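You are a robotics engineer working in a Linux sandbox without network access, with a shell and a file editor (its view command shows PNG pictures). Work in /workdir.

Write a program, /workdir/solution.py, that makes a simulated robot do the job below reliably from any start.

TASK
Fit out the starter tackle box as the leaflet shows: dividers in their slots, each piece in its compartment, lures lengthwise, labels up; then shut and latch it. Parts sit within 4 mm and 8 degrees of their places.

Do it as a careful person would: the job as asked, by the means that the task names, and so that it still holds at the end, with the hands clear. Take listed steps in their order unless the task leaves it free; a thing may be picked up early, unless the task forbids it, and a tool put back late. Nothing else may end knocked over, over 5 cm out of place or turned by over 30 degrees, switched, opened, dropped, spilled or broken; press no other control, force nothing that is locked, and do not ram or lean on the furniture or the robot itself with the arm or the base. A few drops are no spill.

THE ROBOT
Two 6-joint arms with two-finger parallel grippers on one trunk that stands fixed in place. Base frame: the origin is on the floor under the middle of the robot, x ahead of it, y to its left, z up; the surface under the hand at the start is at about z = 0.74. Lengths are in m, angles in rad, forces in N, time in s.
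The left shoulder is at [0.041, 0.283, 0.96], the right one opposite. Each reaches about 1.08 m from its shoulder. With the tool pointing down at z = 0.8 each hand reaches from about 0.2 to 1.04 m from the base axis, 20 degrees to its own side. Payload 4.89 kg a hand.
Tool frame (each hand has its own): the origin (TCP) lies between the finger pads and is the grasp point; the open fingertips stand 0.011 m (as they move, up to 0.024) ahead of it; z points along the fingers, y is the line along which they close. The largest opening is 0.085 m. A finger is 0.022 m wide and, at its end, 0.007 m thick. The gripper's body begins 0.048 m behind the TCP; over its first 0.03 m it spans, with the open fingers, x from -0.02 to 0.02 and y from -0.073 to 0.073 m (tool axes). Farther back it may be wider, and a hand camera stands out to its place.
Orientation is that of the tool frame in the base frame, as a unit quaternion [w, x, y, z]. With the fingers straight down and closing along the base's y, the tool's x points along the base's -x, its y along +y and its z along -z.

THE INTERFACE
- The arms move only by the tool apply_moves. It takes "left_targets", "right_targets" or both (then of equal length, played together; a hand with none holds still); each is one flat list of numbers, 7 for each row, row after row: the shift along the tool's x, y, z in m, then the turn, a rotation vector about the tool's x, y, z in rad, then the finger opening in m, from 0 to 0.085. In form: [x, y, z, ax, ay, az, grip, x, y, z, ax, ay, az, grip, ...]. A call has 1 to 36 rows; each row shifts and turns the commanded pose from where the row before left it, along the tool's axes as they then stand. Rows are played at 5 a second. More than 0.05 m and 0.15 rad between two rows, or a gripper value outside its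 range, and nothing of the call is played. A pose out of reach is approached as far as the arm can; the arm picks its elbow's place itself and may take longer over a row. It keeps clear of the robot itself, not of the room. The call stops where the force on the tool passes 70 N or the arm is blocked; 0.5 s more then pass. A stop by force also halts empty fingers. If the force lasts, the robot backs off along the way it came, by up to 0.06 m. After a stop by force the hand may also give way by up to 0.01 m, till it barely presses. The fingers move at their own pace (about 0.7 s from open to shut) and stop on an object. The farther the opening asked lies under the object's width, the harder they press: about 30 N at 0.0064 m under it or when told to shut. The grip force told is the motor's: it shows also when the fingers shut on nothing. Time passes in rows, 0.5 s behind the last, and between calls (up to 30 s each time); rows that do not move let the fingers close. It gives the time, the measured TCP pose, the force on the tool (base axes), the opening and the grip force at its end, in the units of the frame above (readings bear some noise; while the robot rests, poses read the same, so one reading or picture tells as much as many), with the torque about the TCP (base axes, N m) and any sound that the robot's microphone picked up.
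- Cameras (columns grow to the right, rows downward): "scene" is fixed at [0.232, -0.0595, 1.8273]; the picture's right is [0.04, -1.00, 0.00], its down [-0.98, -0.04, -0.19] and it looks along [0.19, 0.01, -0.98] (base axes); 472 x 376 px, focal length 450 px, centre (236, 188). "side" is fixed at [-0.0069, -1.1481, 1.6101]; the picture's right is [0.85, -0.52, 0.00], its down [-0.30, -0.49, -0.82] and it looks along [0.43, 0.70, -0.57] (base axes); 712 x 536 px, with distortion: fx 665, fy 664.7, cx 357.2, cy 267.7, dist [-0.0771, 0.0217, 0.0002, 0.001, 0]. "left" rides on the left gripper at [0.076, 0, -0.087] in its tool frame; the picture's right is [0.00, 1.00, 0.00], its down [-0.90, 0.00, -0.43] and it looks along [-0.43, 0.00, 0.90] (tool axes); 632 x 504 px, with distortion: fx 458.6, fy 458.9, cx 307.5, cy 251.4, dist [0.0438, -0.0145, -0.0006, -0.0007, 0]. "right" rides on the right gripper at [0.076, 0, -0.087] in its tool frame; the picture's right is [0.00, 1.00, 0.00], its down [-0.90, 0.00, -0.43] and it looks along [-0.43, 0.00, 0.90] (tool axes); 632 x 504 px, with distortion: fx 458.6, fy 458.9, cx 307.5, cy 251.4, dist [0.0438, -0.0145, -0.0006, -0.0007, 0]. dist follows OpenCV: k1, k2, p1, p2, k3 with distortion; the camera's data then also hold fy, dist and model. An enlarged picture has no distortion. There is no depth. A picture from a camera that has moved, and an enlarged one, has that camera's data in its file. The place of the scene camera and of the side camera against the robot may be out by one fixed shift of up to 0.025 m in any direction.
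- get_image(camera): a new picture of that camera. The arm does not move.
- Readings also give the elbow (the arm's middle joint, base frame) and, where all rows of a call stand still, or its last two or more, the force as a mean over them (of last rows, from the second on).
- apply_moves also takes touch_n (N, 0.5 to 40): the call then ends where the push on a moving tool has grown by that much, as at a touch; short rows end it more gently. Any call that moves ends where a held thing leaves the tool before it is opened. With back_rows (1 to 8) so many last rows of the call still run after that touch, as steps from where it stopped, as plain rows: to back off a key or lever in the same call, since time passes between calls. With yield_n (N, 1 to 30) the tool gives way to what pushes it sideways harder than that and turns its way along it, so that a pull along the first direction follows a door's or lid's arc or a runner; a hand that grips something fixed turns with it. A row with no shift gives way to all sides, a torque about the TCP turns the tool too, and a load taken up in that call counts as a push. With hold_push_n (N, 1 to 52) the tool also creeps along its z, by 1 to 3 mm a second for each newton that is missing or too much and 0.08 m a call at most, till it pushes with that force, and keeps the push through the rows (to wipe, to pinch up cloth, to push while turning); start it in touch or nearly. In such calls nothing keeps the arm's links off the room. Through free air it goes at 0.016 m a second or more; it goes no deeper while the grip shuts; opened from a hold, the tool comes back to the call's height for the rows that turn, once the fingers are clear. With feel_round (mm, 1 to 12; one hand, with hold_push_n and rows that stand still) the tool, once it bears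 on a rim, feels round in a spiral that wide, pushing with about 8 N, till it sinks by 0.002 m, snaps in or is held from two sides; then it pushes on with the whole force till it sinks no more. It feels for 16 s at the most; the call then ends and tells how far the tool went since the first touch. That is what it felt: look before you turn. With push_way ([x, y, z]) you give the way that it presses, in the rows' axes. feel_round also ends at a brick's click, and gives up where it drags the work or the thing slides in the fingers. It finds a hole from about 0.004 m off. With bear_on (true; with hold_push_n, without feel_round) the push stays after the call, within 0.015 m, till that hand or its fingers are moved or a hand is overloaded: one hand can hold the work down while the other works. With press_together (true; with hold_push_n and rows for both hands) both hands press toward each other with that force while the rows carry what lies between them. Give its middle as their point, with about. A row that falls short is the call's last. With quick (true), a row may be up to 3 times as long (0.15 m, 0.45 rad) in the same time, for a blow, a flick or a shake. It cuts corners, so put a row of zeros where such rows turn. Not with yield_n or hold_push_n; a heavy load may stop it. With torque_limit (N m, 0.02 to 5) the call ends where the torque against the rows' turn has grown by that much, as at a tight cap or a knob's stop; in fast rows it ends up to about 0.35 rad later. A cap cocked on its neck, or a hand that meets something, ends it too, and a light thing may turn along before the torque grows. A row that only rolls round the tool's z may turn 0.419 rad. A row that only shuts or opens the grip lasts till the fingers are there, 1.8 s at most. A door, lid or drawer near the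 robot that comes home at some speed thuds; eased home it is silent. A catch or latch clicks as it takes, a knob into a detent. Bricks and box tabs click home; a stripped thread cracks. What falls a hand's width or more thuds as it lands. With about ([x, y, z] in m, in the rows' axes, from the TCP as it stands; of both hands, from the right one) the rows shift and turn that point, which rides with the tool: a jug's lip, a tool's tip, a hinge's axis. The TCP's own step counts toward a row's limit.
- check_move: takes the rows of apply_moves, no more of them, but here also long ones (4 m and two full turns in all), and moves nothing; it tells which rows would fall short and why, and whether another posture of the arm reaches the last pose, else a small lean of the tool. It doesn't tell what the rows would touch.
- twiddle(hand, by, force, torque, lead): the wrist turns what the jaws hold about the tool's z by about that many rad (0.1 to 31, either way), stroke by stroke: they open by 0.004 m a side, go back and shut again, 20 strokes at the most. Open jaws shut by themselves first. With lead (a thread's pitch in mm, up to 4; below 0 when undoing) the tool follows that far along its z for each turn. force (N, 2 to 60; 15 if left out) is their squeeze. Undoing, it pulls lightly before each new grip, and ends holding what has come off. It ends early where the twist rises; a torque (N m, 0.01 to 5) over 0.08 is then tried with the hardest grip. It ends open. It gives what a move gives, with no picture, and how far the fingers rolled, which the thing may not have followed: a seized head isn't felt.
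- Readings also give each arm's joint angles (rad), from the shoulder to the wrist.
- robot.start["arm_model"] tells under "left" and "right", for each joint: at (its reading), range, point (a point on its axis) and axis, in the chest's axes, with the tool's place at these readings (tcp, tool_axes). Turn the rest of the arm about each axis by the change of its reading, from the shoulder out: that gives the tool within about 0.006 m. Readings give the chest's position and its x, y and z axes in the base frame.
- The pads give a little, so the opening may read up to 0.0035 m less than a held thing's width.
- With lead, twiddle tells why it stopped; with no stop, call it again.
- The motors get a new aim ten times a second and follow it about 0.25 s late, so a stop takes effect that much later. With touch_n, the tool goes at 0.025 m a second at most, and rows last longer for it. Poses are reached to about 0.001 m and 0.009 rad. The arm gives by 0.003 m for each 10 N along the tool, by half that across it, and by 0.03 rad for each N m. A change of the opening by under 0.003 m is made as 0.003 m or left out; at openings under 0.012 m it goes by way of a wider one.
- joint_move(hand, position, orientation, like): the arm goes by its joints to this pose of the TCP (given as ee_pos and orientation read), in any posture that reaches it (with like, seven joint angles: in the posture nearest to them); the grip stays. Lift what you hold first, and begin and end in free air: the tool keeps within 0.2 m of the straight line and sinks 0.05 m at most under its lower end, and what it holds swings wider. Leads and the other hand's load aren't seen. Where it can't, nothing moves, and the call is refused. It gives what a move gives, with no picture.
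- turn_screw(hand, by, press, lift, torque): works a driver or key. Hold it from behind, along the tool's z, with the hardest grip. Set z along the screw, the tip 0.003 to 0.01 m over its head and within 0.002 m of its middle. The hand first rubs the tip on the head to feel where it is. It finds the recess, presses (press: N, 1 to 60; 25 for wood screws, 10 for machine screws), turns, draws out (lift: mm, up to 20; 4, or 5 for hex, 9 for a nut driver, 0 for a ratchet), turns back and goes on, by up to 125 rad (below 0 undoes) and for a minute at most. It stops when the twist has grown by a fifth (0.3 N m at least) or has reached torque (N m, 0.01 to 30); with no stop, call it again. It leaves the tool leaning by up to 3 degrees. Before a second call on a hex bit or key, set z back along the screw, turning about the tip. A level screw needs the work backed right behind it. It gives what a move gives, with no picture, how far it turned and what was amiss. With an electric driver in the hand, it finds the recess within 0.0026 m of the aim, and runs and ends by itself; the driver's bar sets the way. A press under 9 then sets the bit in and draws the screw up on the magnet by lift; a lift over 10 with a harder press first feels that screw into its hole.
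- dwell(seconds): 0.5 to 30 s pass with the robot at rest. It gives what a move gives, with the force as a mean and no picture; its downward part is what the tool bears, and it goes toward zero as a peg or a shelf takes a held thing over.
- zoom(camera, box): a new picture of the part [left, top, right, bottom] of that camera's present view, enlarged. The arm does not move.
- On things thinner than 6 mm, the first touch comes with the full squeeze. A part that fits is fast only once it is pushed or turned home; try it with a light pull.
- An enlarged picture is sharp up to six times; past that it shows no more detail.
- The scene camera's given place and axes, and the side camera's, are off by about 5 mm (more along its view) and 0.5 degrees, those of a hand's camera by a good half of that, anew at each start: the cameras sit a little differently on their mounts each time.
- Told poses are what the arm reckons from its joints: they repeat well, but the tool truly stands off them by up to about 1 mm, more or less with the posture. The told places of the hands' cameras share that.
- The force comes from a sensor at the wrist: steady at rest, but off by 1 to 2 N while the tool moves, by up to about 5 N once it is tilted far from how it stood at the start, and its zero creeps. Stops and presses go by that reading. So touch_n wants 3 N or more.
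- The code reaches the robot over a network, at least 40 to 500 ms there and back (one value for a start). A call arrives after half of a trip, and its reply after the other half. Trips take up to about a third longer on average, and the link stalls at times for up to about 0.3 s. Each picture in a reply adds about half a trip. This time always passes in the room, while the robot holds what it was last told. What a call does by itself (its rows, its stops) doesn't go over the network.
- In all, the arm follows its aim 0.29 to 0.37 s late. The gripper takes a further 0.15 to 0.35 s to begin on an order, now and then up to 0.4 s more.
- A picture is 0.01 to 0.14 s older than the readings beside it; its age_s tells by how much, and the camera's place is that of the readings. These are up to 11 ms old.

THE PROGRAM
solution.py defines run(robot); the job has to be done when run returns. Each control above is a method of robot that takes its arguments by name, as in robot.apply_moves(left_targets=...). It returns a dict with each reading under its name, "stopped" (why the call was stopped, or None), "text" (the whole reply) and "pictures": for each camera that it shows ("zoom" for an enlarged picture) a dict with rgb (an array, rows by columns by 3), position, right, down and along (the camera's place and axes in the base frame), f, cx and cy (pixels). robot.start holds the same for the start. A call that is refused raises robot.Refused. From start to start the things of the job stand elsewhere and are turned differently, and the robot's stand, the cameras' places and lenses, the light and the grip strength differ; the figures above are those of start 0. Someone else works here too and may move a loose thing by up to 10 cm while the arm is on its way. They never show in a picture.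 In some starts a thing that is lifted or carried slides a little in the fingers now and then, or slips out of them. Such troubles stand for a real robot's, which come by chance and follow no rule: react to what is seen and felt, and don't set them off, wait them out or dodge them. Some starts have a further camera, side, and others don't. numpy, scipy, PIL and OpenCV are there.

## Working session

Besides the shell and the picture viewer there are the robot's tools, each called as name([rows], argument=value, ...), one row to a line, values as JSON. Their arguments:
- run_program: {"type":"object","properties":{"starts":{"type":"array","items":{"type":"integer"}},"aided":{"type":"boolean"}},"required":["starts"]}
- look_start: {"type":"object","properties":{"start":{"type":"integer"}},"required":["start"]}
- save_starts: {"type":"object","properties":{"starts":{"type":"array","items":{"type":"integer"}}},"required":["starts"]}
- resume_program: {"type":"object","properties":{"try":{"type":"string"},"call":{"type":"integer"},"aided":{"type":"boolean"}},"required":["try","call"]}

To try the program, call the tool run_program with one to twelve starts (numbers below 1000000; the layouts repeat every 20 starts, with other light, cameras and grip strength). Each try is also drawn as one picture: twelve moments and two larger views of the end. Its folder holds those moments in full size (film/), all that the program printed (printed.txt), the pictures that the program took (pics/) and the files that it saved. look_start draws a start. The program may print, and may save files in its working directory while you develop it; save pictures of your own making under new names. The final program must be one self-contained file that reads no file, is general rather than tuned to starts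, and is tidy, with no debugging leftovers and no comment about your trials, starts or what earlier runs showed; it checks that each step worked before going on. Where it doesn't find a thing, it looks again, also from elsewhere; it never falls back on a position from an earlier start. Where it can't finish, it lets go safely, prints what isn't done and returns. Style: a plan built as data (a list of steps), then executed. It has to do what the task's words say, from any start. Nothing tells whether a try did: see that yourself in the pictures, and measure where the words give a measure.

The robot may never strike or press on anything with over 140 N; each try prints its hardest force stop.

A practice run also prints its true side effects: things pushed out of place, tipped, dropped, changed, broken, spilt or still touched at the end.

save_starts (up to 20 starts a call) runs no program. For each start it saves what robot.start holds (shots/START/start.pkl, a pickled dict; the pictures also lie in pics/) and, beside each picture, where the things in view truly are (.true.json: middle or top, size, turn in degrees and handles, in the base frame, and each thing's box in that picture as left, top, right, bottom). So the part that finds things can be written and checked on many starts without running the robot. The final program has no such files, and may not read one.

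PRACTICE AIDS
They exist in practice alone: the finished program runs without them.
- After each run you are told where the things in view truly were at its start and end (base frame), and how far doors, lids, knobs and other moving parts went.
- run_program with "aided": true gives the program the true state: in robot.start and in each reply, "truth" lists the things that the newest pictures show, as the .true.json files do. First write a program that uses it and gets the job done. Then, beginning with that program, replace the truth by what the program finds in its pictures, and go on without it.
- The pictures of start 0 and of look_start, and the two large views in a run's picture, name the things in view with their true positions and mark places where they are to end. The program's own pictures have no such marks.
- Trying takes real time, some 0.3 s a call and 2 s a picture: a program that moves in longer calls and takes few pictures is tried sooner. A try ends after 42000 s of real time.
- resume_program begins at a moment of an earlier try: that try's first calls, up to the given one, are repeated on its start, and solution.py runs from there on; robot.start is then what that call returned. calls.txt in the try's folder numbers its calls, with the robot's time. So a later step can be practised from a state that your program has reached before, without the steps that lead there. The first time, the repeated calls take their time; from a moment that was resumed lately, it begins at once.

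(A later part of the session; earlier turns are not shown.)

```bash
cd /workdir; cat src/30_motion.py src/35_poses.py
```

```text
# ---------------------------------------------------------------- motion

class Arms:
    """Moves the hands through tool poses and keeps track of where they were told to be."""

    def __init__(self, robot):
        self.robot, self.reading = robot, robot.start
        self.aim = {hand: self.measured(hand) for hand in HANDS}
        self.grip = {hand: min(0.085, self.gap(hand)) for hand in HANDS}
        self.load = {hand: np.zeros((0, 4)) for hand in HANDS}

    def measured(self, hand):
        w, x, y, z = self.reading[hand + "_orientation"]
        axes = Rotation.from_quat([x, y, z, w]).as_matrix()
        return unwound(hand, pose_of(self.reading[hand + "_ee_pos"], axes))

    def gap(self, hand):
        return max(0.0, self.reading[hand + "_finger_gap"])

    def holds(self, hand):
        return self.gap(hand) > 0.0012 and self.reading[hand + "_finger_force"] > 6

    def force(self, hand):
        return np.array(self.reading[hand + "_wrist_force"])

    def shape(self, hand, poses, opening=None):
        """Room to the arm's limits, and the balls of the links and of the hand with its load."""
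        room, _, links = arm_shape(hand, poses)
        opening = max(self.gap(hand), self.grip[hand]) if opening is None else opening
        return room, links, placed(np.r_[hand_shape(opening), self.load[hand]], poses)

    def clearance(self, hand, poses, blocks, opening=None, partner=None):
        """Least distance, for each pose, to the blocks and to the other arm (at `partner`,
        if given); negative where the pose is out of reach."""
        poses = np.atleast_2d(poses)
        other = other_hand(hand)
        room, links, tool = self.shape(hand, poses, opening)
        balls = np.concatenate([links, tool], 1)
        partner = self.aim[other] if partner is None else partner
        others = np.concatenate(self.shape(other, partner[None])[1:], 1)[0]
        gaps = [gap_to_block(balls, block) for block in blocks]
        gaps.append(gap_between(balls[:, balls[0, :, 3] > 0.006], others[others[:, 3] > 0.006]))
        gaps.append(gap_between(tool[:, :7], links[:, :14]) - 0.01)
        gaps.append(tool[..., 0].min(1) - 0.19)
        return np.where(room > 0, np.min(gaps, axis=0), room - 0.1)

    def play(self, paths, grips=None, rest=0, **options):
        """Plays the hands' poses, a row each, then `rest` still rows. A grip is one opening
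        or one for each pose. Tells why it stopped, if it did."""
        count = max(len(path) for path in paths.values()) + rest
        rows = {}
        for hand, path in paths.items():
            track = np.array([self.aim[hand], *path, *[path[-1]] * (count - len(path))])
            axes = tool_axes(track)
            shifts = np.einsum("nji,nj->ni", axes[:-1], np.diff(track[:, :3], axis=0))
            turns = Rotation.from_matrix(axes[:-1].transpose(0, 2, 1) @ axes[1:]).as_rotvec()
            openings = np.atleast_1d((grips or {}).get(hand, self.grip[hand]))
            self.grip[hand] = float(openings[-1])
            rows[hand] = np.c_[shifts, turns, np.pad(openings, (0, count - len(openings)), "edge")]
        for first in range(0, count, 36):
            targets = {hand + "_targets": rows[hand][first:first + 36].ravel().tolist()
                       for hand in rows}
            self.reading = self.robot.apply_moves(**targets, **options)
            if self.reading["stopped"]:
                break
        for hand, path in paths.items():
            self.settle(hand, path[-1])
        return self.reading["stopped"]

    def settle(self, hand, goal):
        """After a stop, or short of the goal, the aim is where the tool has got to."""
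        here = self.measured(hand)
        here[5] = goal[5] + wrap(here[5] - goal[5]) if abs(wrap(here[5] - goal[5])) < 1 else here[5]
        pressing = np.linalg.norm(self.force(hand)) > 4 and not self.reading["stopped"]
        self.aim[hand] = np.array(goal)
        if self.reading["stopped"] or np.linalg.norm((here - goal)[:3]) > (0.015 if pressing else 0.003):
            self.aim[hand][:3] = here[:3]
        if np.linalg.norm((here - goal)[3:]) > (0.1 if pressing else 0.02):
            self.aim[hand][3:] = here[3:]

    def line(self, hand, *goals, step=0.048, swing=0.145, grip=None, rest=0, **options):
        """Straight through the goals. Tells why it stopped, if it did."""
        path = between([self.aim[hand], *goals], step, swing)
        return self.play({hand: path}, None if grip is None else {hand: grip}, rest, **options)

    def set_grip(self, hand, opening):
        self.line(hand, self.aim[hand], grip=float(np.clip(opening, 0, 0.085)))

    def rise(self, hand, height, **options):
        return self.line(hand, moved(self.aim[hand], [0, 0, height]), **options)

    def feel_in(self, hand):
        """Presses down and feels round until what the hand holds sinks in."""
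        still = [0, 0, 0, 0, 0, 0, self.grip[hand]]
        self.reading = self.robot.apply_moves(**{hand + "_targets": still * 2}, hold_push_n=8, feel_round=5,
                                              push_way=(-tool_axes(self.aim[hand])[2]).tolist())
        self.aim[hand][:3] = self.measured(hand)[:3]

    def route(self, hand, goal, blocks, opening=None, partner=None):
        """The shortest of some simple ways to the goal that keeps clear of everything."""
        start, goal = self.aim[hand], unwound(hand, goal)
        ends = self.clearance(hand, np.array([start, goal]), blocks, opening, partner)
        if ends[1] < 0:
            return None

        def at(tool, z):
            return np.r_[tool[:2], max(z, tool[2]), tool[3:]]

        def upright(tool):
            return np.r_[tool[:3], 0, 0, tool[5]]

        ways = [[start, goal]]
        for z in (0.88, 0.93, 0.98, 1.04, 1.10, 1.16):
            a, b = at(start, z), at(goal, z)
            ways += [[start, a, b, goal], [start, a, goal], [start, b, goal]]
            for x, y in product((0.42, 0.58), (-0.1, -0.3)):
                hub = np.r_[x, y * mirror(hand)[1], z, 0, 0]
                ways += [[start, a, np.r_[hub, (a[5] + b[5]) / 2], b, goal],
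                         [start, a, np.r_[hub, a[5]], np.r_[hub, b[5]], b, goal]]
            a, b = backed(start, 0.06), backed(goal, 0.06)
            ways.append([start, a, at(upright(a), z), at(upright(b), z), b, goal])
        ways.sort(key=lambda way: len(between(way)))
        for wanted in (0.03, 0.012, 0.005):
            for way in ways:
                track = between(way, 0.02, 0.1)
                near = np.linalg.norm((track[:, None] - [start, goal]) * [1, 1, 1, 0.1, 0.1, 0.1],
                                      axis=2)
                need = np.minimum(wanted, (ends - 0.002 + 0.15 * near).min(1))
                if (self.clearance(hand, track, blocks, opening, partner) >= need).all():
                    return way
        return None

    def travel(self, hand, goal, blocks, grip=None, rest=1):
        opening = max(self.gap(hand), grip or 0)
        way = self.route(hand, goal, blocks, opening)
        if way is None:
            raise Trouble(f"no clear way for the {hand} hand")
        stopped = self.line(hand, *way[1:], grip=grip, rest=rest)
        if stopped or np.linalg.norm((self.aim[hand] - way[-1])[:3]) > 0.02:
            raise Trouble(f"the {hand} hand did not get there: {stopped}")


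def other_hand(hand):
    return HANDS[hand == "left"]


# ---------------------------------------------------------------- where the hands go

Fork = namedtuple("Fork", "hand side flip low high")
Grasp = namedtuple("Grasp", "name hand turn lean fork lid", defaults=[None, LID_OPEN])

HOVER = 0.07
ALL_ROUND = np.arange(12) * np.pi / 6
LEANS = (0, 0.15, -0.15, 0.35, -0.35)
PARK = {hand: pose(np.array([0.40, -0.47, 1.10]) * mirror(hand), 0) for hand in HANDS}
# Views of the table: x, y for the left hand, y for the right hand, and lean.
SURVEY = ((0.44, 0.36, -0.40, 0.33), (0.60, 0.36, -0.40, 0.15),
          (0.62, 0.24, -0.30, -0.2), (0.60, 0.12, -0.17, 0.15), (0.44, 0.12, -0.17, 0.33))
SURVEY_HEIGHT = 1.20
# How far the wrist may lean toward the latch and toward the hinge while it guides the lid.
FORK_LEANS = ((-0.78, 0.3), (-0.78, 0.0), (-0.65, 0.0), (-0.65, -0.15), (-0.5, -0.15),
              (-0.4, -0.3), (-0.2, 0.0), (0.0, 0.0))


def tip_height(part):
    """How far over a part's foot the fingertips hold it. The fingers do not fit
    into a compartment beside a tin, so tins are held by their top."""
    return {"divider": 0.020, "tin": part.height - 0.006, "ball": part.height / 2 - 0.005,
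            "lure": 0.003}[part.kind]


def open_width(part):
    return part.width + {"divider": 0.018, "lure": 0.022}.get(part.kind, 0.016)


def release_width(part):
    """Tins drop straightest from fingers that open wide; beside a lure there is no room."""
    return part.width + {"divider": 0.012, "tin": 0.025, "ball": 0.007, "lure": 0.0022}[part.kind]


def grasp_pose(part, frame, turn_by, lean):
    """The tool pose that holds a part, turned against it by `turn_by` and leaning along its x."""
    height, yaw = max(tip_height(part), 0.002 + 0.011 * abs(lean)), frame.yaw + turn_by
    return backed(pose(frame.world([part.hold, 0, height]), yaw, lean * unit(yaw)), finger_tip(part.width))


def place_turns(part, turn_by, lean):
    """The turns against its place with which a part can be put there. Beside a lure the
    fingers must not lean toward the ribs."""
    if part.kind == "lure":
        toward_head = lean * np.cos(turn_by)
        return [turn_by] if (toward_head * part.hold >= 0 if part.hold else abs(lean) < 0.17) else []
    return {"tin": ALL_ROUND, "ball": (-np.pi / 2, np.pi / 2), "divider": (0, np.pi)}[part.kind]


def drop_height(part, lean):
    """How far over the box's floor the fingers have to let a part go."""
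    return RIM + 0.0015 + 0.011 * abs(lean) - FLOOR - tip_height(part) if part.kind == "tin" else 0.0


def load_shape(part, turn_by, lean):
    """Balls in the tool frame that cover a held part."""
    radius = part.height / 2 if part.kind != "tin" else 0.012
    reach = np.maximum(np.array([part.length, part.width]) / 2 - 0.7 * radius, 0)
    points = np.array([[x, y, part.height / 2] for x in np.linspace(-1, 1, 7) * reach[0]
                       for y in np.unique(np.linspace(-1, 1, 3) * reach[1])])
    frame = Frame(0, 0, 0)
    tool = grasp_pose(part, frame, turn_by, lean)
    return np.c_[(frame.world(points) - tool[:3]) @ tool_axes(tool), np.full(len(points), radius)]


def fingertip_pose(point, yaw, lean):
    """The pose in which the lowest edge of the shut fingers is at a point's height."""
    return backed(pose(point + [0, 0, 0.011 * abs(lean)], yaw, lean * unit(yaw)), finger_tip(0))


def footprint(name):
    return np.array([PARTS[name].length, PARTS[name].width]) / 2


def part_block(name, frame):
    half = footprint(name)
    return upright_block(name, frame, [*-half, 0], [*half, PARTS[name].height])


def fork_track(box, fork, angles):
    """Poses and openings that keep a tab of the lid loosely between the fingers."""
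    poses, openings = [], []
    for angle in angles:
        lean = np.clip(angle - np.pi / 2, fork.low, fork.high)
        slant = min(abs(angle - np.pi / 2 - lean), 1.0)
        openings.append(max(0.016, 0.014 * np.tan(slant) + 0.003 / np.cos(slant) + 0.004))
        tab = lid_point(angle, fork.side * TAB_U, TAB_LENGTH - 0.005 / np.cos(slant) - 0.004 * np.sin(slant))
        tool = pose(box.world(tab), box.yaw + fork.flip * np.pi, lean * unit(box.yaw + np.pi / 2))
        poses.append(backed(tool, finger_tip(openings[-1]) - 0.007))
    poses = np.array(poses)
    poses[:, 5] = unwound(fork.hand, poses[0])[5]
    return poses, np.array(openings)


def flap_track(box, hand, u, quarter):
    """Poses in which the shut fingers roll the latch's flap from open to upright."""
    angles = np.radians(np.arange(10, 91, 5))
    cos, sin = np.cos(angles), np.sin(angles)
    outmost = np.maximum(0.032 * cos + 0.0015 * sin, 0.029 * cos + 0.0075 * sin)
    heights = np.minimum(LATCH_HINGE[1] + 0.032 * sin - 0.0135, 0.034) + finger_tip(0)
    poses = np.array([pose(box.world([u, LATCH_HINGE[0] - out - 0.0125, z]), box.yaw + quarter * np.pi / 2)
                      for out, z in zip(outmost, heights)])
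    poses[:, 5] = unwound(hand, poses[0])[5]
    return poses


def backing_pose(box, hand, flip):
    """The open fingers stand behind the box's back wall."""
    point = box.world([0, BOX_HALF[1] + 0.012, 0.022 + finger_tip(0.07)])
    return unwound(hand, pose(point, box.yaw + np.pi / 2 + flip * np.pi))
```

```bash
cd /workdir; cat src/40_bench.py src/42_lid.py
```

```text
# ---------------------------------------------------------------- looking

class Bench:
    """What is known of the table, and the ways of looking at it."""

    def __init__(self, robot):
        self.robot, self.arms = robot, Arms(robot)
        self.fix = {hand: np.zeros(6) for hand in HANDS}
        self.wood = dict.fromkeys(HANDS)
        self.table = self.leaflet = self.box = self.rack = self.bar = None
        self.lid, self.fork = LID_OPEN, None
        self.seen, self.last_seen, self.overview = {}, {}, []

    def blocks(self, *left_out, lid=None):
        """Everything that the arms have to keep clear of."""
        blocks = room_blocks(self.table[0].xy[0] - self.table[1][0]) + leaflet_blocks(self.leaflet)
        blocks += box_blocks(self.box, self.lid if lid is None else lid)
        blocks += [upright_block("rack", frame, [*-half, 0], [*half, RACK_TOP])
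                   for frame, half in ((self.rack, RACK_HALF), (self.bar, BAR_HALF)) if frame]
        blocks += [part_block(name, frame) for name, frame in self.seen.items() if not self.in_box(frame)]
        return [block for block in blocks if block.name not in left_out]

    def in_box(self, frame):
        return bool(self.box.covers(frame.origin, BOX_HALF))

    def ground(self, frame):
        """How high over the table a thing lies at that place."""
        if self.rack and self.rack.covers(frame.origin, RACK_HALF):
            return RACK_TOP
        return FLOOR if self.in_box(frame) else 0.0

    def place(self, name):
        u, v, yaw = PLACES[name]
        return self.box.shifted(u, v, yaw, FLOOR)

    def lose(self, name, frame):
        self.seen.pop(name, None)
        self.last_seen[name] = frame

    # ------------------------------------------------------------ getting about

    def go(self, hand, goal, *left_out, grip=None, rest=2):
        self.arms.travel(hand, goal, self.blocks(*left_out), grip, rest)

    def park(self, hand):
        busy = self.fork and self.fork.hand == hand
        if not busy and np.linalg.norm((self.arms.aim[hand] - PARK[hand])[:3]) > 0.02:
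            self.go(hand, PARK[hand], rest=0)

    def first_clear(self, hand, poses, *left_out, opening=None):
        """The first of the poses that the hand can get to, if any."""
        blocks = self.blocks(*left_out)
        return next((tool for tool in poses if self.arms.clearance(hand, tool, blocks, opening)[0] > 0.003
                     and self.arms.route(hand, tool, blocks, opening)), None)

    def free_hands(self, point):
        """The hands that don't hold the lid, the nearer one first."""
        hands = [hand for hand in HANDS if not (self.fork and self.fork.hand == hand)]
        return sorted(hands, key=lambda hand: np.linalg.norm(self.arms.aim[hand][:3] - point))

    # ------------------------------------------------------------ taking pictures

    def picture(self, hand):
        arms = self.arms
        picture = Picture(self.robot.get_image(camera=hand)["pictures"][hand], arms.measured(hand),
                          arms.gap(hand), self.fix[hand], arms.load[hand], self.wood[hand])
        self.wood[hand] = picture.table
        return picture

    def view(self, point, distance, pitch=0.3, turn_by=0.0, hand=None, yaw=None):
        """A picture of a point from the clear side that is nearest to `turn_by` off `yaw`,
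        or else off the hand's own yaw."""
        for hand in [hand] if hand else self.free_hands(point):
            self.park(other_hand(hand))
            grip = None if self.arms.holds(hand) else 0.085
            swings = [way * (turn_by + more) for more in (0, 0.8, 1.6, 2.4, 3.1) for way in (1, -1)]
            heading = self.arms.aim[hand][5] if yaw is None else yaw
            views = [looking_at(point, distance + farther, heading + swing, slant)
                     for farther, slant in ((0, pitch), (0.03, 0.45), (0.08, 0.7)) for swing in swings]
            tool = self.first_clear(hand, views, opening=grip)
            if tool is not None:
                self.go(hand, tool, grip=grip)
                return self.picture(hand)
        raise Trouble("there is no place to look from")

    def views_of(self, point, distance, count=2):
        return [self.view(point, distance, 0.15, 1.6 * bool(k)) for k in range(count)]

    def views_of_table(self):
        arms, pictures = self.arms, []
        for hand in HANDS if self.box else ():
            self.park(hand)
        for x, *sides, lean in SURVEY:
            paths = {}
            for hand, y in zip(HANDS, sides):
                goal = unwound(hand, pose([x, y, SURVEY_HEIGHT], 0, (lean, 0)))
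                risen = moved(arms.aim[hand], [0, 0, SURVEY_HEIGHT - arms.aim[hand][2]])
                paths[hand] = between([arms.aim[hand], risen, goal])
            arms.play(paths, dict.fromkeys(HANDS, 0.085), rest=1)
            pictures += [self.picture(hand) for hand in HANDS]
        return pictures

    def chart(self, pictures):
        """A plan of the table top, without what the leaflet, the lid and the latch hide."""
        hiding = [block for block in self.blocks() if block.name in ("leaflet", "lid", "latch")]
        for picture, block in product(pictures, hiding):
            picture.cover(block._replace(half=block.half + 0.006))
        chart = Chart(pictures, self.table[0].xy, self.table[1] + 0.03)
        chart.wanted = self.table[0].covers(chart.points, self.table[1] - 0.01)
        for name, frame in self.seen.items():
            if name in PIECES:
                chart.rule_out(frame, footprint(name) + 0.008)
        return chart

    # ------------------------------------------------------------ the first look round

    def survey(self):
        self.overview = self.views_of_table()
        chart = Chart(self.overview, step=0.004)
        (leaflet, leaflet_score), (box, box_score) = find_leaflet(chart), find_box(chart)
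        if leaflet_score < 0.2 or box_score < 0.5:
            raise Trouble("the box or its leaflet is not in sight")
        self.table, self.leaflet, self.box = find_table(chart), leaflet, box
        self.note(self.chart(self.overview))

    def note(self, chart):
        """Notes the things that the chart shows and that have no known place yet."""
        if self.rack is None:
            rack, score = find_wooden(chart, RACK_HALF)
            if score > 0.2:
                self.rack = rack
                self.seen.update({name: rack.shifted((k - 2.5) * RACK_PITCH, 0, np.pi / 2, RACK_FLOOR)
                                  for k, name in enumerate(DIVIDERS)})
        for name, part in PIECES.items():
            frame, score = (None, 0) if name in self.seen else find_part(chart, part)
            if score > 0.3:
                showing = [picture for picture in chart.pictures if picture.sample(frame.origin[None])[1][0]]
                if part.kind == "lure" and showing:
                    frame, _ = fit_upright(showing, part, frame, 0.012)
                self.seen[name] = frame
                chart.rule_out(frame, footprint(name) + 0.008)
        if self.rack and self.bar is None:
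            chart.rule_out(self.rack, RACK_HALF + 0.04)
            bar, score = find_wooden(chart, BAR_HALF)
            self.bar = bar if score > 0.3 else None

    def calibrate(self, hand):
        self.park(other_hand(hand))
        views = [pose(self.box.world([*-0.02 * unit(yaw), 0.15]), self.box.yaw + yaw)
                 for yaw in np.arange(4) * np.pi / 2]
        views = sorted((unwound(hand, view) for view in views), key=lambda view: view[5])
        views.insert(2, moved(views[1], spin(views[1][5]) @ [0, 0.05, 0.10]))
        pictures = []
        for view in views:
            view = self.first_clear(hand, [view, moved(view, [0, 0, 0.04])])
            if view is not None:
                self.go(hand, view, grip=0.085)
                pictures.append(self.picture(hand))
        fix, box, agreeing = calibrate(pictures, self.box)
        if agreeing < 0.7:
            self.seek_box(hand)
            raise Trouble(f"the {hand} camera's views of the box do not agree")
        self.fix[hand], self.box = fix, box

    # ------------------------------------------------------------ keeping track of the box

    def move_box(self, box):
        """What lies in the box goes along with it."""
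        for name, frame in self.seen.items():
            if self.in_box(frame):
                self.seen[name] = frame_of(box.world(self.box.local(frame.origin)),
                                           spin(box.yaw - self.box.yaw) @ frame.axes)
        self.box = box

    def follow_box(self, picture, reach=0.005):
        """Updates the box's pose from a picture, if that shows it near where it was."""
        box = fit_box(picture, self.box, reach) if self.lid else fit_shut_box(picture, self.box, reach)
        if box:
            self.move_box(box)
        return box is not None

    def seek_box(self, hand):
        """Finds the box roughly after it has been moved."""
        chart = Chart([self.view(self.box.origin, 0.46, 0.1, hand=hand)], self.box.xy, (0.3, 0.3))
        box, score = find_box(chart, self.box.yaw + np.arange(-1, 1, 0.03))
        if score > 0.5:
            self.move_box(box)

    def look_at_box(self, hand=None):
        """Finds the box anew from above; gives the picture that shows it."""
        for attempt in range(4):
            from_latch = None if self.lid else self.box.yaw + np.pi / 2
            picture = self.view(self.box.world([0, -0.01, 0]), 0.28, 0.3, 0.6 * (attempt % 2), hand, from_latch)
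            if self.follow_box(picture, 0.012) and self.follow_box(picture, 0.003):
                return picture
            if attempt == 1:
                self.seek_box(hand)
        raise Trouble("the box does not look as it should")

    # ------------------------------------------------------------ keeping track of the parts

    def locate(self, name, pictures, frame, reach):
        """Notes a part's pose if the pictures show it near `frame`, the right way up."""
        frame = recognise(pictures, PARTS[name], frame, reach)
        if frame:
            self.seen[name] = frame
        return frame is not None

    def examine(self, name, frame):
        """Looks at a place closely, from two sides, and notes the part if it is there."""
        part, pictures = PARTS[name], []
        for turn_by in (0.0, 1.6, 1.6):
            pictures.append(self.view(centre_of(part, frame), 0.20, 0.15, turn_by))
            if self.in_box(frame):
                self.follow_box(pictures[-1])
            enough = part.kind == "tin" or len(pictures) > 1
            if enough and self.locate(name, pictures[-2:], frame, 0.014):
                return True
        self.lose(name, frame)
        return False

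    def pick_out(self, name, pictures):
        """Examines the likeliest places for a part in the pictures until it is found."""
        chart = self.chart(pictures)
        for _ in range(3):
            frame, score = find_part(chart, PARTS[name])
            if score < 0.25:
                break
            if self.examine(name, Frame(*frame.xy, frame.yaw, self.ground(frame))):
                return True
            chart.rule_out(frame, footprint(name) + 0.008)
        return False


# ---------------------------------------------------------------- the lid and its latch

class LidWork(Bench):
    """The lid is guided by a tab that lies loosely between the fingers."""

    def forks(self, hands, angle):
        """The ways of guiding the lid to an angle, best first."""
        blocks, found = self.blocks("lid", "box", "latch"), []
        for rank, (low, high) in enumerate(FORK_LEANS):
            for hand, side, flip in product(hands, (-1, 1), (0, 1)):
                fork = Fork(hand, side, flip, low, high)
                poses, _ = fork_track(self.box, fork, np.linspace(LID_OPEN, angle, 9))
                poses = np.r_[[backed(poses[0], 0.05)], poses, [backed(poses[-1], 0.03)]]
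                gap = self.arms.clearance(hand, poses, blocks, 0.03, PARK[other_hand(hand)]).min()
                if gap > 0.003:
                    found.append((min(gap, 0.02) * 50 - 0.4 * rank, fork))
        return [fork for _, fork in sorted(found, key=lambda entry: -entry[0])]

    def take_lid(self, angle, fork=None):
        """Takes the lid in a way that allows it to be guided to the angle."""
        fork = fork or next(iter(self.forks(HANDS, angle)), None)
        if fork is None:
            raise Trouble("no hand can guide the lid")
        self.look_at_box(fork.hand)
        (tool,), (opening,) = fork_track(self.box, fork, [max(self.lid, 0.02)])
        self.go(fork.hand, backed(tool, 0.045), grip=opening, rest=0)
        tool[5] = self.arms.aim[fork.hand][5]
        self.fork = fork
        if self.arms.line(fork.hand, tool, step=0.005, touch_n=4):
            self.leave_lid()
            raise Trouble("the fingers met the lid")

    def swing_lid(self, angle):
        hand = self.fork.hand
        step = 0.07 if max(angle, self.lid) > 0.3 else 0.012
        angles = np.linspace(self.lid, angle, int(abs(angle - self.lid) / step) + 2)[1:]
        poses, openings = fork_track(self.box, self.fork, angles)
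        poses[:, 5] = self.arms.aim[hand][5] + wrap(poses[:, 5] - self.arms.aim[hand][5])
        stopped = self.arms.play({hand: poses}, {hand: openings}, rest=1)
        self.lid = angles[np.linalg.norm((poses - self.arms.aim[hand])[:, :3], axis=1).argmin()]
        if stopped:
            raise Trouble("the lid did not swing freely")

    def hold_lid(self, angle, fork=None, lowest=None):
        """Brings the lid to an angle, and sees that it has come along."""
        self.take_lid(angle if lowest is None else lowest, fork)
        self.swing_lid(angle)
        if lid_rating(self.picture(self.fork.hand), self.box, angle) < 0.2:
            raise Trouble("the lid did not come along")

    def leave_lid(self):
        """Draws the fingers off the tab; the lid is then either shut or laid back."""
        hand, self.fork = self.fork.hand, None
        self.arms.line(hand, backed(self.arms.aim[hand], 0.045), step=0.012)
        self.lid = LID_OPEN if self.lid > 0.3 else 0.0

    def lay_lid_back(self):
        if self.fork:
            hand = self.fork.hand
            self.park(other_hand(hand))
            self.swing_lid(LID_OPEN)
            self.leave_lid()
            self.park(hand)

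    def views_behind_box(self):
        """Pictures of the table where the open lid hangs over it."""
        self.hold_lid(np.radians(60))
        return [self.view(self.box.world([u, 0.18, 0]), 0.36, 0.0, 1.6 * (u > 0)) for u in (-0.04, 0.04)]

    def survey_behind_box(self):
        """Looks under the lid if anything may be hidden there."""
        shade = self.box.shifted(0, 0.17)
        if self.rack and shade.covers(self.rack.world(grid(*RACK_HALF, 0.017, 0)), (0.12, 0.08)).any():
            self.rack = None
        if self.rack is None or len(self.seen) < len(PARTS):
            self.note(self.chart(self.overview + self.views_behind_box()))
            self.lay_lid_back()
        if self.rack is None:
            self.overview = self.views_of_table()
            raise Trouble("the rack is not in sight")

    def shut_lid(self):
        if self.lid:
            self.hold_lid(1.0, lowest=0.0)
            self.swing_lid(0.2)
            self.swing_lid(0.01)
            self.leave_lid()
        self.look_at_box()

    def choose_latching(self):
        blocks, rated = self.blocks("box", "latch", "lid", "table"), []
        for hand, u, quarter, flip in product(HANDS, (0, -0.015, 0.015), range(4), (0, 1)):
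            track, backing = flap_track(self.box, hand, u, quarter), backing_pose(self.box, other_hand(hand), flip)
            pushed = np.r_[track[::4], [moved(track[0], -0.006 * self.box.axes[:, 1])]]
            gap = min(self.arms.clearance(hand, pushed, blocks, 0, backing).min(),
                      self.arms.clearance(other_hand(hand), backing, blocks, 0.07, track[-1]).min())
            rated.append((min(gap, 0.025) - 0.4 * abs(u), gap, hand, track, backing))
        _, gap, hand, track, backing = max(rated, key=lambda entry: entry[0])
        if gap < -0.005:
            raise Trouble("there is no room for both hands at the latch")
        return hand, track, backing

    def press_latch(self, hand, track):
        """Feels for the flap's end, rolls the flap up and pushes it till it clicks."""
        arms, inward = self.arms, self.box.axes[:, 1]
        self.go(hand, moved(track[0], -0.005 * inward + [0, 0, 0.06]), grip=0.0, rest=0)
        arms.line(hand, moved(track[0], -0.005 * inward), step=0.005, touch_n=4)
        if arms.line(hand, moved(track[0], 0.006 * inward), step=0.001, touch_n=3):
            track[:, :3] += ((arms.aim[hand] - track[0])[:3] @ inward) * inward
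        track[:, :3] += 0.002 * inward
        arms.line(hand, *track[:14], step=0.004, rest=1)
        arms.line(hand, moved(arms.aim[hand], -0.006 * inward), moved(track[-1], -0.012 * inward))
        arms.line(hand, moved(track[-1], -0.002 * inward), step=0.003, rest=1)
        for _ in range(12):
            if "click" in arms.reading["text"] or np.linalg.norm(arms.force(hand)) > 55:
                break
            arms.line(hand, moved(arms.aim[hand], 0.002 * inward), rest=1)
        arms.line(hand, moved(arms.aim[hand], -0.008 * inward + [0, 0, 0.012]), step=0.003)
        arms.rise(hand, 0.05)

    def latch(self):
        """One hand stands behind the box while the other presses the latch."""
        if is_latched(self.look_at_box(), self.box):
            return
        hand, track, backing = self.choose_latching()
        backer, behind = other_hand(hand), moved(backing, 0.005 * self.box.axes[:, 1])
        self.park(hand)
        self.go(backer, moved(behind, [0, 0, 0.04]), grip=0.07, rest=0)
        try:
            self.arms.line(backer, behind, backing, step=0.005, touch_n=4)
            self.press_latch(hand, track)
        finally:
            self.arms.line(backer, behind, moved(behind, [0, 0, 0.06]))
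        if not is_latched(self.look_at_box(hand), self.box):
            raise Trouble("the latch has not taken")
```

```bash
cd /workdir; cat src/44_job.py src/50_plan.py dev/a2.py dev/common.py dev/ev.py
```

```text
# ---------------------------------------------------------------- stowing the parts

class Job(LidWork):
    """Takes the parts to their places."""

    def __init__(self, robot):
        super().__init__(robot)
        self.grasp = None
        self.failed = []

    def search(self, name):
        """Finds a part that is not where it was: near that place first, then everywhere."""
        last = self.last_seen.get(name)
        if last and (self.examine(name, last) or self.pick_out(name, self.views_of(last.origin, 0.38))):
            return
        found = self.pick_out(name, self.views_of_table()) or self.pick_out(name, self.views_behind_box())
        self.lay_lid_back()
        if not found:
            raise Trouble(f"the {name} is nowhere to be seen")

    # ------------------------------------------------------------ choosing a grasp

    def opening(self, name):
        part = PARTS[name]
        return part.width + 0.005 if self.in_box(self.seen[name]) else open_width(part)

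    def gap_along(self, hand, tool, rises, blocks, opening, partner=None):
        """How clear the hand is, of things and of its own limits, at heights over a pose."""
        poses = np.array([moved(tool, [0, 0, rise]) for rise in rises])
        partner = PARK[other_hand(hand)] if partner is None else partner
        gap = self.arms.clearance(hand, poses, blocks, opening, partner).min()
        return min(gap, 0.02, 0.13 * arm_shape(hand, poses)[0].min())

    def grasp_gap(self, grasp, with_route=False):
        """How clear the hand is on its way down to a part."""
        name, hand, frame = grasp.name, grasp.hand, self.seen[grasp.name]
        tool = grasp_pose(PARTS[name], frame, grasp.turn, grasp.lean)
        partner = fork_track(self.box, grasp.fork, [grasp.lid])[0][0] if grasp.fork else PARK[other_hand(hand)]
        blocks = self.blocks(lid=grasp.lid)
        if with_route and not self.arms.route(hand, moved(tool, [0, 0, HOVER]), blocks, self.opening(name), partner):
            return 0.0
        left_out, slack = [name, "table", "rack" if self.ground(frame) == RACK_TOP else None], 0.0
        if self.in_box(frame):
            blocks += wall_blocks(self.box) + [part_block(*entry) for entry in self.seen.items()]
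            left_out, slack = [*left_out, "box"], 0.005
        blocks = [block for block in blocks if block.name not in left_out]
        return slack + self.gap_along(hand, tool, (0, 0.035, HOVER), blocks, self.opening(name), partner)

    def release_gaps(self, grasp):
        """How clear the hand is over the part's place, for each turn that it may have there."""
        part, gaps = PARTS[grasp.name], {}
        blocks = self.blocks(grasp.name, "table", "box", "latch", lid=LID_OPEN)
        for turn_by in place_turns(part, grasp.turn, grasp.lean):
            tool = grasp_pose(part, self.place(grasp.name), turn_by, grasp.lean)
            gaps[turn_by] = self.gap_along(grasp.hand, tool, (0.025, 0.05, 0.11), blocks, release_width(part))
        return gaps

    def choose_grasp(self, name, to_place=True):
        """The best way to take a part, if any; the other hand holds the lid away if it must."""
        turns, options = ALL_ROUND if PARTS[name].kind in ("tin", "ball") else (0, np.pi), []
        for hand, lean in product(HANDS, LEANS):
            grasps = [Grasp(name, hand, turn_by, lean) for turn_by in turns]
            gaps = [max(self.release_gaps(grasp).values(), default=0) if to_place else 0.01
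                    for grasp in grasps[:2]]
            for grasp, gap in zip(grasps, gaps * 6):
                merit = gap - 0.07 * abs(lean) - 0.01 * self.seen[name].xy[1] * mirror(hand)[1]
                if gap > 0.002:
                    options.append((merit - 0.02 * self.failed.count(grasp[:4]), grasp))
        for angle in (None, *np.radians([60, 45, 30])):
            grasps = options
            if angle:
                forks = {hand: self.forks([other_hand(hand)], angle)[:4] for hand in HANDS}
                grasps = [(merit, grasp._replace(fork=fork, lid=angle))
                          for merit, grasp in options for fork in forks[grasp.hand]]
            rated = [(self.grasp_gap(grasp), merit, grasp) for merit, grasp in grasps]
            rated.sort(key=lambda entry: -entry[0] - entry[1])
            for grasp in [grasp for gap, _, grasp in rated if gap > 0.004][:8]:
                if self.grasp_gap(grasp, with_route=True):
                    return grasp
        return None

    # ------------------------------------------------------------ picking

    def over(self, grasp, rise):
        tool = grasp_pose(PARTS[grasp.name], self.seen[grasp.name], grasp.turn, grasp.lean)
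        return unwound(grasp.hand, moved(tool, [0, 0, rise]))

    def aim_at(self, grasp, reach):
        """Corrects the part's pose from where the hand is."""
        name, before = grasp.name, self.seen[grasp.name]
        if not self.locate(name, [self.picture(grasp.hand)], before, reach):
            self.arms.line(grasp.hand, self.over(grasp, HOVER))
            self.lose(name, before)
            raise Trouble(f"the {name} is no longer where it was")
        if abs(wrap(self.seen[name].yaw - before.yaw)) > 0.5:
            raise Trouble(f"the {name} lies the other way round")

    def close_in(self, grasp):
        """Brings the open fingers to just over a part. A divider shows best from the side."""
        hand, part, opening = grasp.hand, PARTS[grasp.name], self.opening(grasp.name)
        hover = self.over(grasp, HOVER)
        offsets = list(product((0.03, 0), (0.03, -0.03))) if part is DIVIDER else []
        lookout = self.first_clear(hand, [moved(hover, spin(hover[5]) @ [*offset, 0]) for offset in offsets])
        self.go(hand, hover if lookout is None else lookout, grip=opening)
        self.aim_at(grasp, 0.014)
        above = max(part.height + 0.006, (RIM + 0.004) * self.in_box(self.seen[grasp.name])) - tip_height(part)
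        self.arms.line(hand, self.over(grasp, 0.05), self.over(grasp, above), rest=2)
        if part is not DIVIDER:
            self.aim_at(grasp, 0.005)
            self.arms.line(hand, self.over(grasp, above))

    def pick(self, grasp):
        arms, name, hand, part = self.arms, grasp.name, grasp.hand, PARTS[grasp.name]
        if grasp.fork:
            self.hold_lid(grasp.lid, grasp.fork)
        self.park(other_hand(hand))
        self.close_in(grasp)
        down, lifted, hover = (self.over(grasp, rise) for rise in (0, 0.025, HOVER))
        if arms.line(hand, down, step=0.005, touch_n=4) and arms.aim[hand][2] > down[2] + 0.002:
            arms.line(hand, hover, step=0.01)
            self.failed.append(grasp[:4])
            raise Trouble(f"the fingers met something beside the {name}")
        arms.set_grip(hand, part.width - 0.008)
        arms.line(hand, lifted, step=0.008)
        arms.line(hand, hover, step=0.02, rest=1)
        self.lose(name, self.seen[name])
        if not arms.holds(hand):
            raise Trouble(f"the {name} has not come along")
        self.grasp, arms.load[hand] = grasp, load_shape(part, grasp.turn, grasp.lean)
        self.lay_lid_back()

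    def check_load(self):
        """Notes it if the part is no longer between the fingers."""
        if self.grasp and not self.arms.holds(self.grasp.hand):
            name, hand = self.grasp[:2]
            below = Frame(*self.arms.aim[hand][:2], self.arms.aim[hand][5])
            self.lose(name, below.shifted(0, 0, 0, self.ground(below)))
            self.grasp, self.arms.load[hand] = None, np.zeros((0, 4))
            raise Trouble(f"the {name} has slipped out")

    # ------------------------------------------------------------ putting

    def release(self, frame):
        name, hand = self.grasp[:2]
        self.arms.set_grip(hand, release_width(PARTS[name]))
        self.grasp, self.arms.load[hand], self.seen[name] = None, np.zeros((0, 4)), frame

    def put(self):
        """Lowers the held part into its place and lets go once it is down."""
        arms, grasp = self.arms, self.grasp
        name, hand, part = grasp.name, grasp.hand, PARTS[grasp.name]
        above, drop = RIM + 0.008 - FLOOR, drop_height(part, grasp.lean)

        def over(turn_by, rise):
            return unwound(hand, moved(grasp_pose(part, self.place(name), turn_by, grasp.lean), [0, 0, rise]))

        self.park(other_hand(hand))
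        gaps = self.release_gaps(grasp)
        turns = sorted((turn_by for turn_by in gaps if gaps[turn_by] > 0), key=lambda turn_by:
                       0.001 * abs(over(turn_by, 0)[5] - arms.aim[hand][5]) - gaps[turn_by])
        turn_by = next((turn_by for turn_by in turns
                        if arms.route(hand, over(turn_by, above + 0.05), self.blocks())), None)
        if turn_by is None:
            self.set_aside()
            raise Trouble(f"the {hand} hand cannot take the {name} to its place")
        self.go(hand, over(turn_by, above + 0.05))
        if not self.follow_box(self.picture(hand)):
            self.look_at_box(hand)
            self.go(hand, over(turn_by, above + 0.05))
        arms.line(hand, over(turn_by, above), step=0.025, rest=2)
        self.check_load()
        arms.line(hand, over(turn_by, drop - 0.0003), step=0.004, touch_n=3 if part is DIVIDER else 5)
        if part is DIVIDER and (arms.measured(hand) - over(turn_by, 0))[2] > 0.002:
            arms.feel_in(hand)
            self.follow_box(self.picture(hand))
        self.check_load()
        across, _, short = (arms.measured(hand) - over(turn_by, drop))[:3] @ self.box.axes
        if short > 0.009 or abs(across) > 0.003:
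            arms.rise(hand, above - drop - short, step=0.007)
            raise Trouble(f"the {name} does not go into its place")
        self.release(self.place(name))
        arms.rise(hand, max(above - drop - 0.004, 0.01), step=0.007)
        arms.rise(hand, 0.04)

    def set_aside(self):
        """Sets the held part down on a free spot in the middle of the table."""
        grasp, part = self.grasp, PARTS[self.grasp.name]
        points = self.table[0].world(grid(*self.table[1] - 0.07, 0.03, 0.02)).reshape(-1, 3)
        balls = np.c_[points, np.zeros(len(points))][:, None]
        room = np.min([gap_to_block(balls, block) for block in self.blocks("table")], axis=0)
        points = sorted(points[room > 0.075], key=lambda point: np.hypot(point[0] - 0.5, point[1]))
        for point, yaw in product(points[:60], ALL_ROUND[::3]):
            frame = Frame(*point[:2], yaw)
            down = unwound(grasp.hand, grasp_pose(part, frame, grasp.turn, grasp.lean))
            if self.first_clear(grasp.hand, [moved(down, [0, 0, 0.03])]) is not None:
                self.go(grasp.hand, moved(down, [0, 0, 0.03]))
                self.arms.line(grasp.hand, down, step=0.005, touch_n=4)
                self.release(frame)
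                self.arms.rise(grasp.hand, 0.05, step=0.012)
                return
        raise Trouble(f"there is no free spot for the {grasp.name}")

    # ------------------------------------------------------------ putting right

    def touch_down(self, point, yaws):
        """Lowers the shut fingers till they touch at about that point. Gives the hand, and
        how far over the point it stopped."""
        blocks = self.blocks("box")
        for hand in self.free_hands(point):
            self.park(other_hand(hand))
            tools = [unwound(hand, fingertip_pose(point, yaw, lean)) for lean in LEANS for yaw in yaws]
            tools.sort(key=lambda tool: abs(tool[5] - self.arms.aim[hand][5]) + 40 * np.hypot(*tool[3:5]))
            for tool in tools:
                above = moved(tool, [0, 0, TABLE + RIM + 0.015 - point[2]])
                if (self.gap_along(hand, tool, (0, 0.04), blocks, 0.0) > 0.004
                        and self.first_clear(hand, [above], opening=0.0) is not None):
                    self.arms.set_grip(hand, 0.0)
                    self.go(hand, above, rest=1)
                    if not self.arms.line(hand, moved(tool, [0, 0, 0.003]), step=0.004, touch_n=3):
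                        self.arms.line(hand, moved(tool, [0, 0, -0.005]), step=0.001, touch_n=3)
                    return hand, (self.arms.measured(hand) - tool)[2]
        raise Trouble("no hand can reach into the box there")

    def feel_divider(self, name):
        """A seated divider's top is just under the rim."""
        place = self.place(name)
        hand, height = self.touch_down(place.world([0, 0.003, DIVIDER.height]), place.yaw + ALL_ROUND[::6])
        if height > 0.002:
            before = self.arms.measured(hand)[2]
            self.arms.rise(hand, -height, step=0.002, touch_n=12)
            height += self.arms.measured(hand)[2] - before
        self.arms.rise(hand, 0.04)
        if abs(height) > 0.0035:
            self.lose(name, place)
            raise Trouble(f"the {name} does not stand in its slot")

    def misfit(self, name):
        """The shift that would bring a piece to its place, and how far it is turned from it."""
        part, frame, place = PARTS[name], self.seen[name], self.place(name)
        if part.kind != "lure":
            return np.r_[place.xy - frame.xy, 0], 0.0
        # A lure may lie on either side, with its hooks one way or the other.
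        shifts = [np.r_[place.xy - frame.shifted(0, v).xy, 0] for v in (0, 2 * LURE_AXIS)]
        return min(shifts, key=np.linalg.norm), abs(wrap(frame.yaw - place.yaw))

    def near_place(self, name):
        shift, turned = self.misfit(name)
        return self.seen[name].upright and np.linalg.norm(shift) < 0.024 and turned < 0.12

    def slide_home(self, name):
        """Checks a piece in its compartment, and draws it to the middle with the fingertips."""
        part = PARTS[name]
        for _ in range(4):
            if not (self.examine(name, self.seen[name]) and self.near_place(name)):
                break
            shift, _ = self.misfit(name)
            if np.linalg.norm(shift) < 0.0028:
                return
            top = self.seen[name].world([0, LURE_AXIS * (part.kind == "lure"), part.height])
            hand, _ = self.touch_down(top + shift * 0.002 / np.linalg.norm(shift), self.box.yaw + ALL_ROUND[::3])
            pressed = moved(self.arms.aim[hand], [0, 0, -0.0012])
            # A ball rolls half as far as the fingers go.
            self.arms.line(hand, pressed, moved(pressed, shift * (1.7 if part.kind == "ball" else 1)), step=0.001)
            self.arms.rise(hand, 0.01, step=0.003)
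            self.arms.rise(hand, 0.04)
            self.seen[name] = self.place(name)
        raise Trouble(f"the {name} does not sit in its place")

    def stow(self, name):
        """Takes a part from wherever it is to its place."""
        if self.grasp is None:
            if name not in self.seen:
                self.search(name)
            if not self.near_place(name):
                grasp = self.choose_grasp(name) or self.choose_grasp(name, to_place=False)
                if grasp is None:
                    raise Trouble(f"no hand can take the {name}")
                self.pick(grasp)
        if self.grasp:
            self.put()
        (self.slide_home if name in PIECES else self.feel_divider)(name)

    # ------------------------------------------------------------ carrying out a step

    def attempt(self, step):
        """Carries out a step, trying again after trouble; tells whether it is done."""
        for _ in range(TRIES):
            try:
                self.check_load()
                self.lay_lid_back()
                getattr(self, step.action)(*step.arguments)
                return True
            except (Trouble, self.robot.Refused) as trouble:
                print(f"{describe(step)}: {trouble}")
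        self.let_go()
        return False

    def let_go(self):
        """Lays the lid back, sets down what is held and takes the hands away."""
        for action in (self.check_load, self.lay_lid_back, lambda: self.grasp and self.set_aside(),
                       *(lambda hand=hand: self.box and self.park(hand) for hand in HANDS)):
            try:
                action()
            except (Trouble, self.robot.Refused) as trouble:
                print(f"while letting go: {trouble}")


# ---------------------------------------------------------------- the plan

def slot(channel, number):
    return SLOTS[number], CHANNELS[channel], np.pi / 2


def compartment(channel, left, right):
    """The middle between two slots; 0 and 5 are the side walls."""
    ends = {0: WALL - BOX_HALF[0] - 0.001, **SLOTS, 5: BOX_HALF[0] - WALL + 0.001}
    return (ends[left] + ends[right]) / 2, CHANNELS[channel], 0.0


PLACES = {
    "divider 1": slot("back", 1), "divider 2": slot("back", 4),
    "divider 3": slot("middle", 1), "divider 4": slot("middle", 3),
    "divider 5": slot("front", 2), "divider 6": slot("front", 4),
    "leader spool": compartment("back", 0, 1), "split shot tin": compartment("back", 4, 5),
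    "bead jar": compartment("middle", 0, 1), "hook tin": compartment("front", 4, 5),
    "popper": compartment("back", 1, 4), "green crankbait": compartment("middle", 3, 5),
    "purple crankbait": compartment("front", 0, 2),
    "bobber": compartment("middle", 1, 3), "sinker": compartment("front", 2, 4),
}

Step = namedtuple("Step", "action arguments", defaults=[()])
TRIES, ROUNDS = 5, 2

# Stage after stage; within a stage the order is free, so a step that fails comes again later.
PLAN = [
    [Step("survey")],
    [Step("calibrate", (hand,)) for hand in HANDS],
    [Step("survey_behind_box")],
    [Step("stow", (name,)) for name in DIVIDERS],
    [Step("stow", (name,)) for name in PLACES if name in PIECES],
    # Stowing a piece that is in its place only checks it once more.
    [Step("stow", (name,)) for name in PLACES if name in PIECES],
    [Step("shut_lid")],
    [Step("latch")],
]


def describe(step):
    return " ".join([step.action.replace("_", " "), *step.arguments])


def run(robot):
    job = Job(robot)
    for number, steps in enumerate(PLAN):
        for _ in range(ROUNDS):
            steps = [step for step in steps if not job.attempt(step)]
        if steps:
            undone = dict.fromkeys(map(describe, sum(PLAN[number + 1:], steps)))
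            print("Not done:", ", ".join(undone))
            return
    job.let_go()
    print("The box is fitted out, shut and latched.")


import pickle, traceback, inspect, builtins
EV=open('events.txt','w')
def print(*a): builtins.print(*a,file=EV,flush=True)
np.set_printoptions(precision=1,suppress=True,linewidth=170)
def named(truth):
    out={}; k=1; c=0
    for t in truth:
        n=t['name']
        if n=='divider': n=f'divider {k}'; k+=1
        elif n=='crankbait': n=('green crankbait','purple crankbait')[c]; c+=1
        elif n.endswith('tackle box'): n='box'
        elif 'sinker' in n: n='sinker'
        out[n]=t
    return out
def tframe(t): return Frame(*t['centre'][:2],np.radians(t['yaw']))
LOG=[]; Plain=Job
class Job(Plain):
    tag=''; truth={}
    def __init__(self,robot):
        job=self
        class R:
            def __getattr__(s,n): return getattr(robot,n)
            def apply_moves(s,**k):
                r=robot.apply_moves(**k)
                if r['stopped'] and 'as was asked' not in r['stopped']: print('  %.0f STOP'%r['time'],r['stopped'][:110])
                for l in r['text'].split('\n'):
                    if 'heard' in l: print('  %.0f'%r['time'],l)
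                return r
            def get_image(s,**k):
                r=robot.get_image(**k); job.raw=r.get('truth',[]); job.truth=named(job.raw); return r
        super().__init__(R())
    def now(self): return '  %.0f'%self.arms.reading['time']
    def picture(self,hand):
        p=super().picture(hand); d=dict(p.data); st=[f.function for f in inspect.stack()[1:6] if f.function not in('view','<listcomp>','views_of')]
        d['rgb']=cv2.imencode('.jpg',d['rgb'][...,::-1],[cv2.IMWRITE_JPEG_QUALITY,95,cv2.IMWRITE_JPEG_SAMPLING_FACTOR,cv2.IMWRITE_JPEG_SAMPLING_FACTOR_444])[1]
        LOG.append(dict(name=st[0],by=st[1],part=self.tag,hand=hand,pic=d,truth=self.raw,tool=p.tool,gap=self.arms.gap(hand),fix=self.fix[hand],load=self.arms.load[hand],wood=p.table,time=self.arms.reading['time'],lid=self.lid,box=self.box and (*self.box.xy,self.box.yaw)))
        return p
    def attempt(self,step):
        self.tag=step.arguments[0] if step.arguments else step.action; print('%.0f >'%self.arms.reading['time'],describe(step))
        ok=super().attempt(step)
        if 'box' in self.truth and self.tag in PIECES and self.tag in self.truth:
            B=tframe(self.truth['box']); t=self.truth[self.tag]; print('  RESULT',self.tag,(B.local(t['centre'])[:2]-PLACES[self.tag][:2])*1e3,'yaw %.0f tilt %.0f'%(np.degrees(wrap(np.radians(t['yaw'])-B.yaw)),t['tilt']),'boxerr',B.local(self.box.origin)[:2]*1e3)
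        if step.action.startswith('survey') and self.box: print('  seen',len(self.seen),'rack',self.rack and self.rack.xy*1e3,'bar',self.bar and self.bar.xy*1e3)
        pickle.dump(dict(table=self.table and (self.table[0].xy,self.table[1]),leaflet=self.leaflet and (*self.leaflet.xy,self.leaflet.yaw)),open('room.pkl','wb'))
        return ok
    def pick(self,g):
        print(self.now(),'pick',g.hand,'lean',g.lean,g.fork and round(np.degrees(g.lid)) or ''); super().pick(g)
    def locate(self,name,pictures,frame,reach):
        ok=super().locate(name,pictures,frame,reach)
        if not ok: print(self.now(),'MISS',name,len(pictures))
        elif name in PIECES and name in self.truth:
            e=(self.seen[name].xy-self.truth[name]['centre'][:2])*1e3
            if np.linalg.norm(e)>2.5: print(self.now(),'LOCERR',name,e,len(pictures))
        return ok
    def follow_box(self,picture,reach=.005):
        old=self.box; ok=super().follow_box(picture,reach); d=np.linalg.norm(old.xy-self.box.xy)
        if not ok or d>.002: print(self.now(),'BOX',ok,'%.1f'%(d*1e3),inspect.stack()[1].function)
        return ok
    def touch_down(self,point,yaws):
        r=super().touch_down(point,yaws); print(self.now(),'touch %.1f'%(r[1]*1e3),self.misfit(self.tag)[0][:2]*1e3 if self.tag in PIECES else ''); return r
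_run=run
def run(robot):
    try: _run(robot)
    except Exception: print(traceback.format_exc()); builtins.print('CRASH')
    pickle.dump(LOG,open('log.pkl','wb'))
import sys,time; sys.path.insert(0,'/workdir')
import tools; exec(tools.src())
np.set_printoptions(precision=2,suppress=True,linewidth=170)
def named(truth):
    out={}; k=0; c=0
    for t in truth:
        n=t['name']
        if n=='divider': n=f'divider {k}'; k+=1
        elif n=='crankbait': n=('green crankbait','purple crankbait')[c]; c+=1
        elif 'box' in n: n='box'
        elif 'sinker' in n: n='sinker'
        out[n]=t
    return out
def tframe(t): return Frame(*t['centre'][:2],np.radians(t['yaw']))
def surveys():
    for run in ('008','012'):
        for s,L in tools.logs(run).items():
            yield s,[Picture(e['pic'],e['tool'],e['gap']) for e in L if e['name']=='survey'],named(L[0]['truth'])
def named(truth):
    out={}; k=1; c=0
    for t in truth:
        n=t['name']
        if n=='divider': n=f'divider {k}'; k+=1
        elif n=='crankbait': n=('green crankbait','purple crankbait')[c]; c+=1
        elif n.endswith('tackle box'): n='box'
        elif 'sinker' in n: n='sinker'
        out[n]=t
    return out
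def rgb(e):
    r=e['pic']['rgb']; return r if r.ndim==3 else cv2.imdecode(r,1)[...,::-1].copy()
def mkpic(e,hide=True):
    d=dict(e['pic']); d['rgb']=rgb(e); return Picture(d,e['tool'],e['gap'],e['fix'],e['load'] if hide else np.zeros((0,4)),e['wood'])
import glob,pickle
def load(run,s): return pickle.load(open(glob.glob(f'/workdir/runs/{run}_start{s}/log.pkl')[0],'rb'))
def starts(run): return sorted(int(f.split('start')[1].split('/')[0]) for f in glob.glob(f'/workdir/runs/{run}_start*/log.pkl'))
import sys,glob,re,collections
for f in sorted(glob.glob(f'/workdir/runs/{sys.argv[1]}_start*/events.txt')):
    s=f.split('start')[1].split('/')[0]
    if len(sys.argv)>2 and s not in sys.argv[2:]: continue
    C=collections.Counter(); last=''
    for l in open(f):
        l=l.rstrip()
        if ' > ' in l: last=l.split()[0]; continue
        if l.startswith('  '):
            m=re.search(r'(MISS.*|LOCERR \w+ \w*|BOX False.*|heard: (?!click).*|STOP (?!.*(sank|held from)).{0,70}|Error.*)',l)
            if m: C[m[1][:80]]+=1
        elif l: C[l[:130]]+=1
    print('==',s,'t',last,'; '.join(k+(f' x{n}' if n>1 else '') for k,n in C.items()))
```

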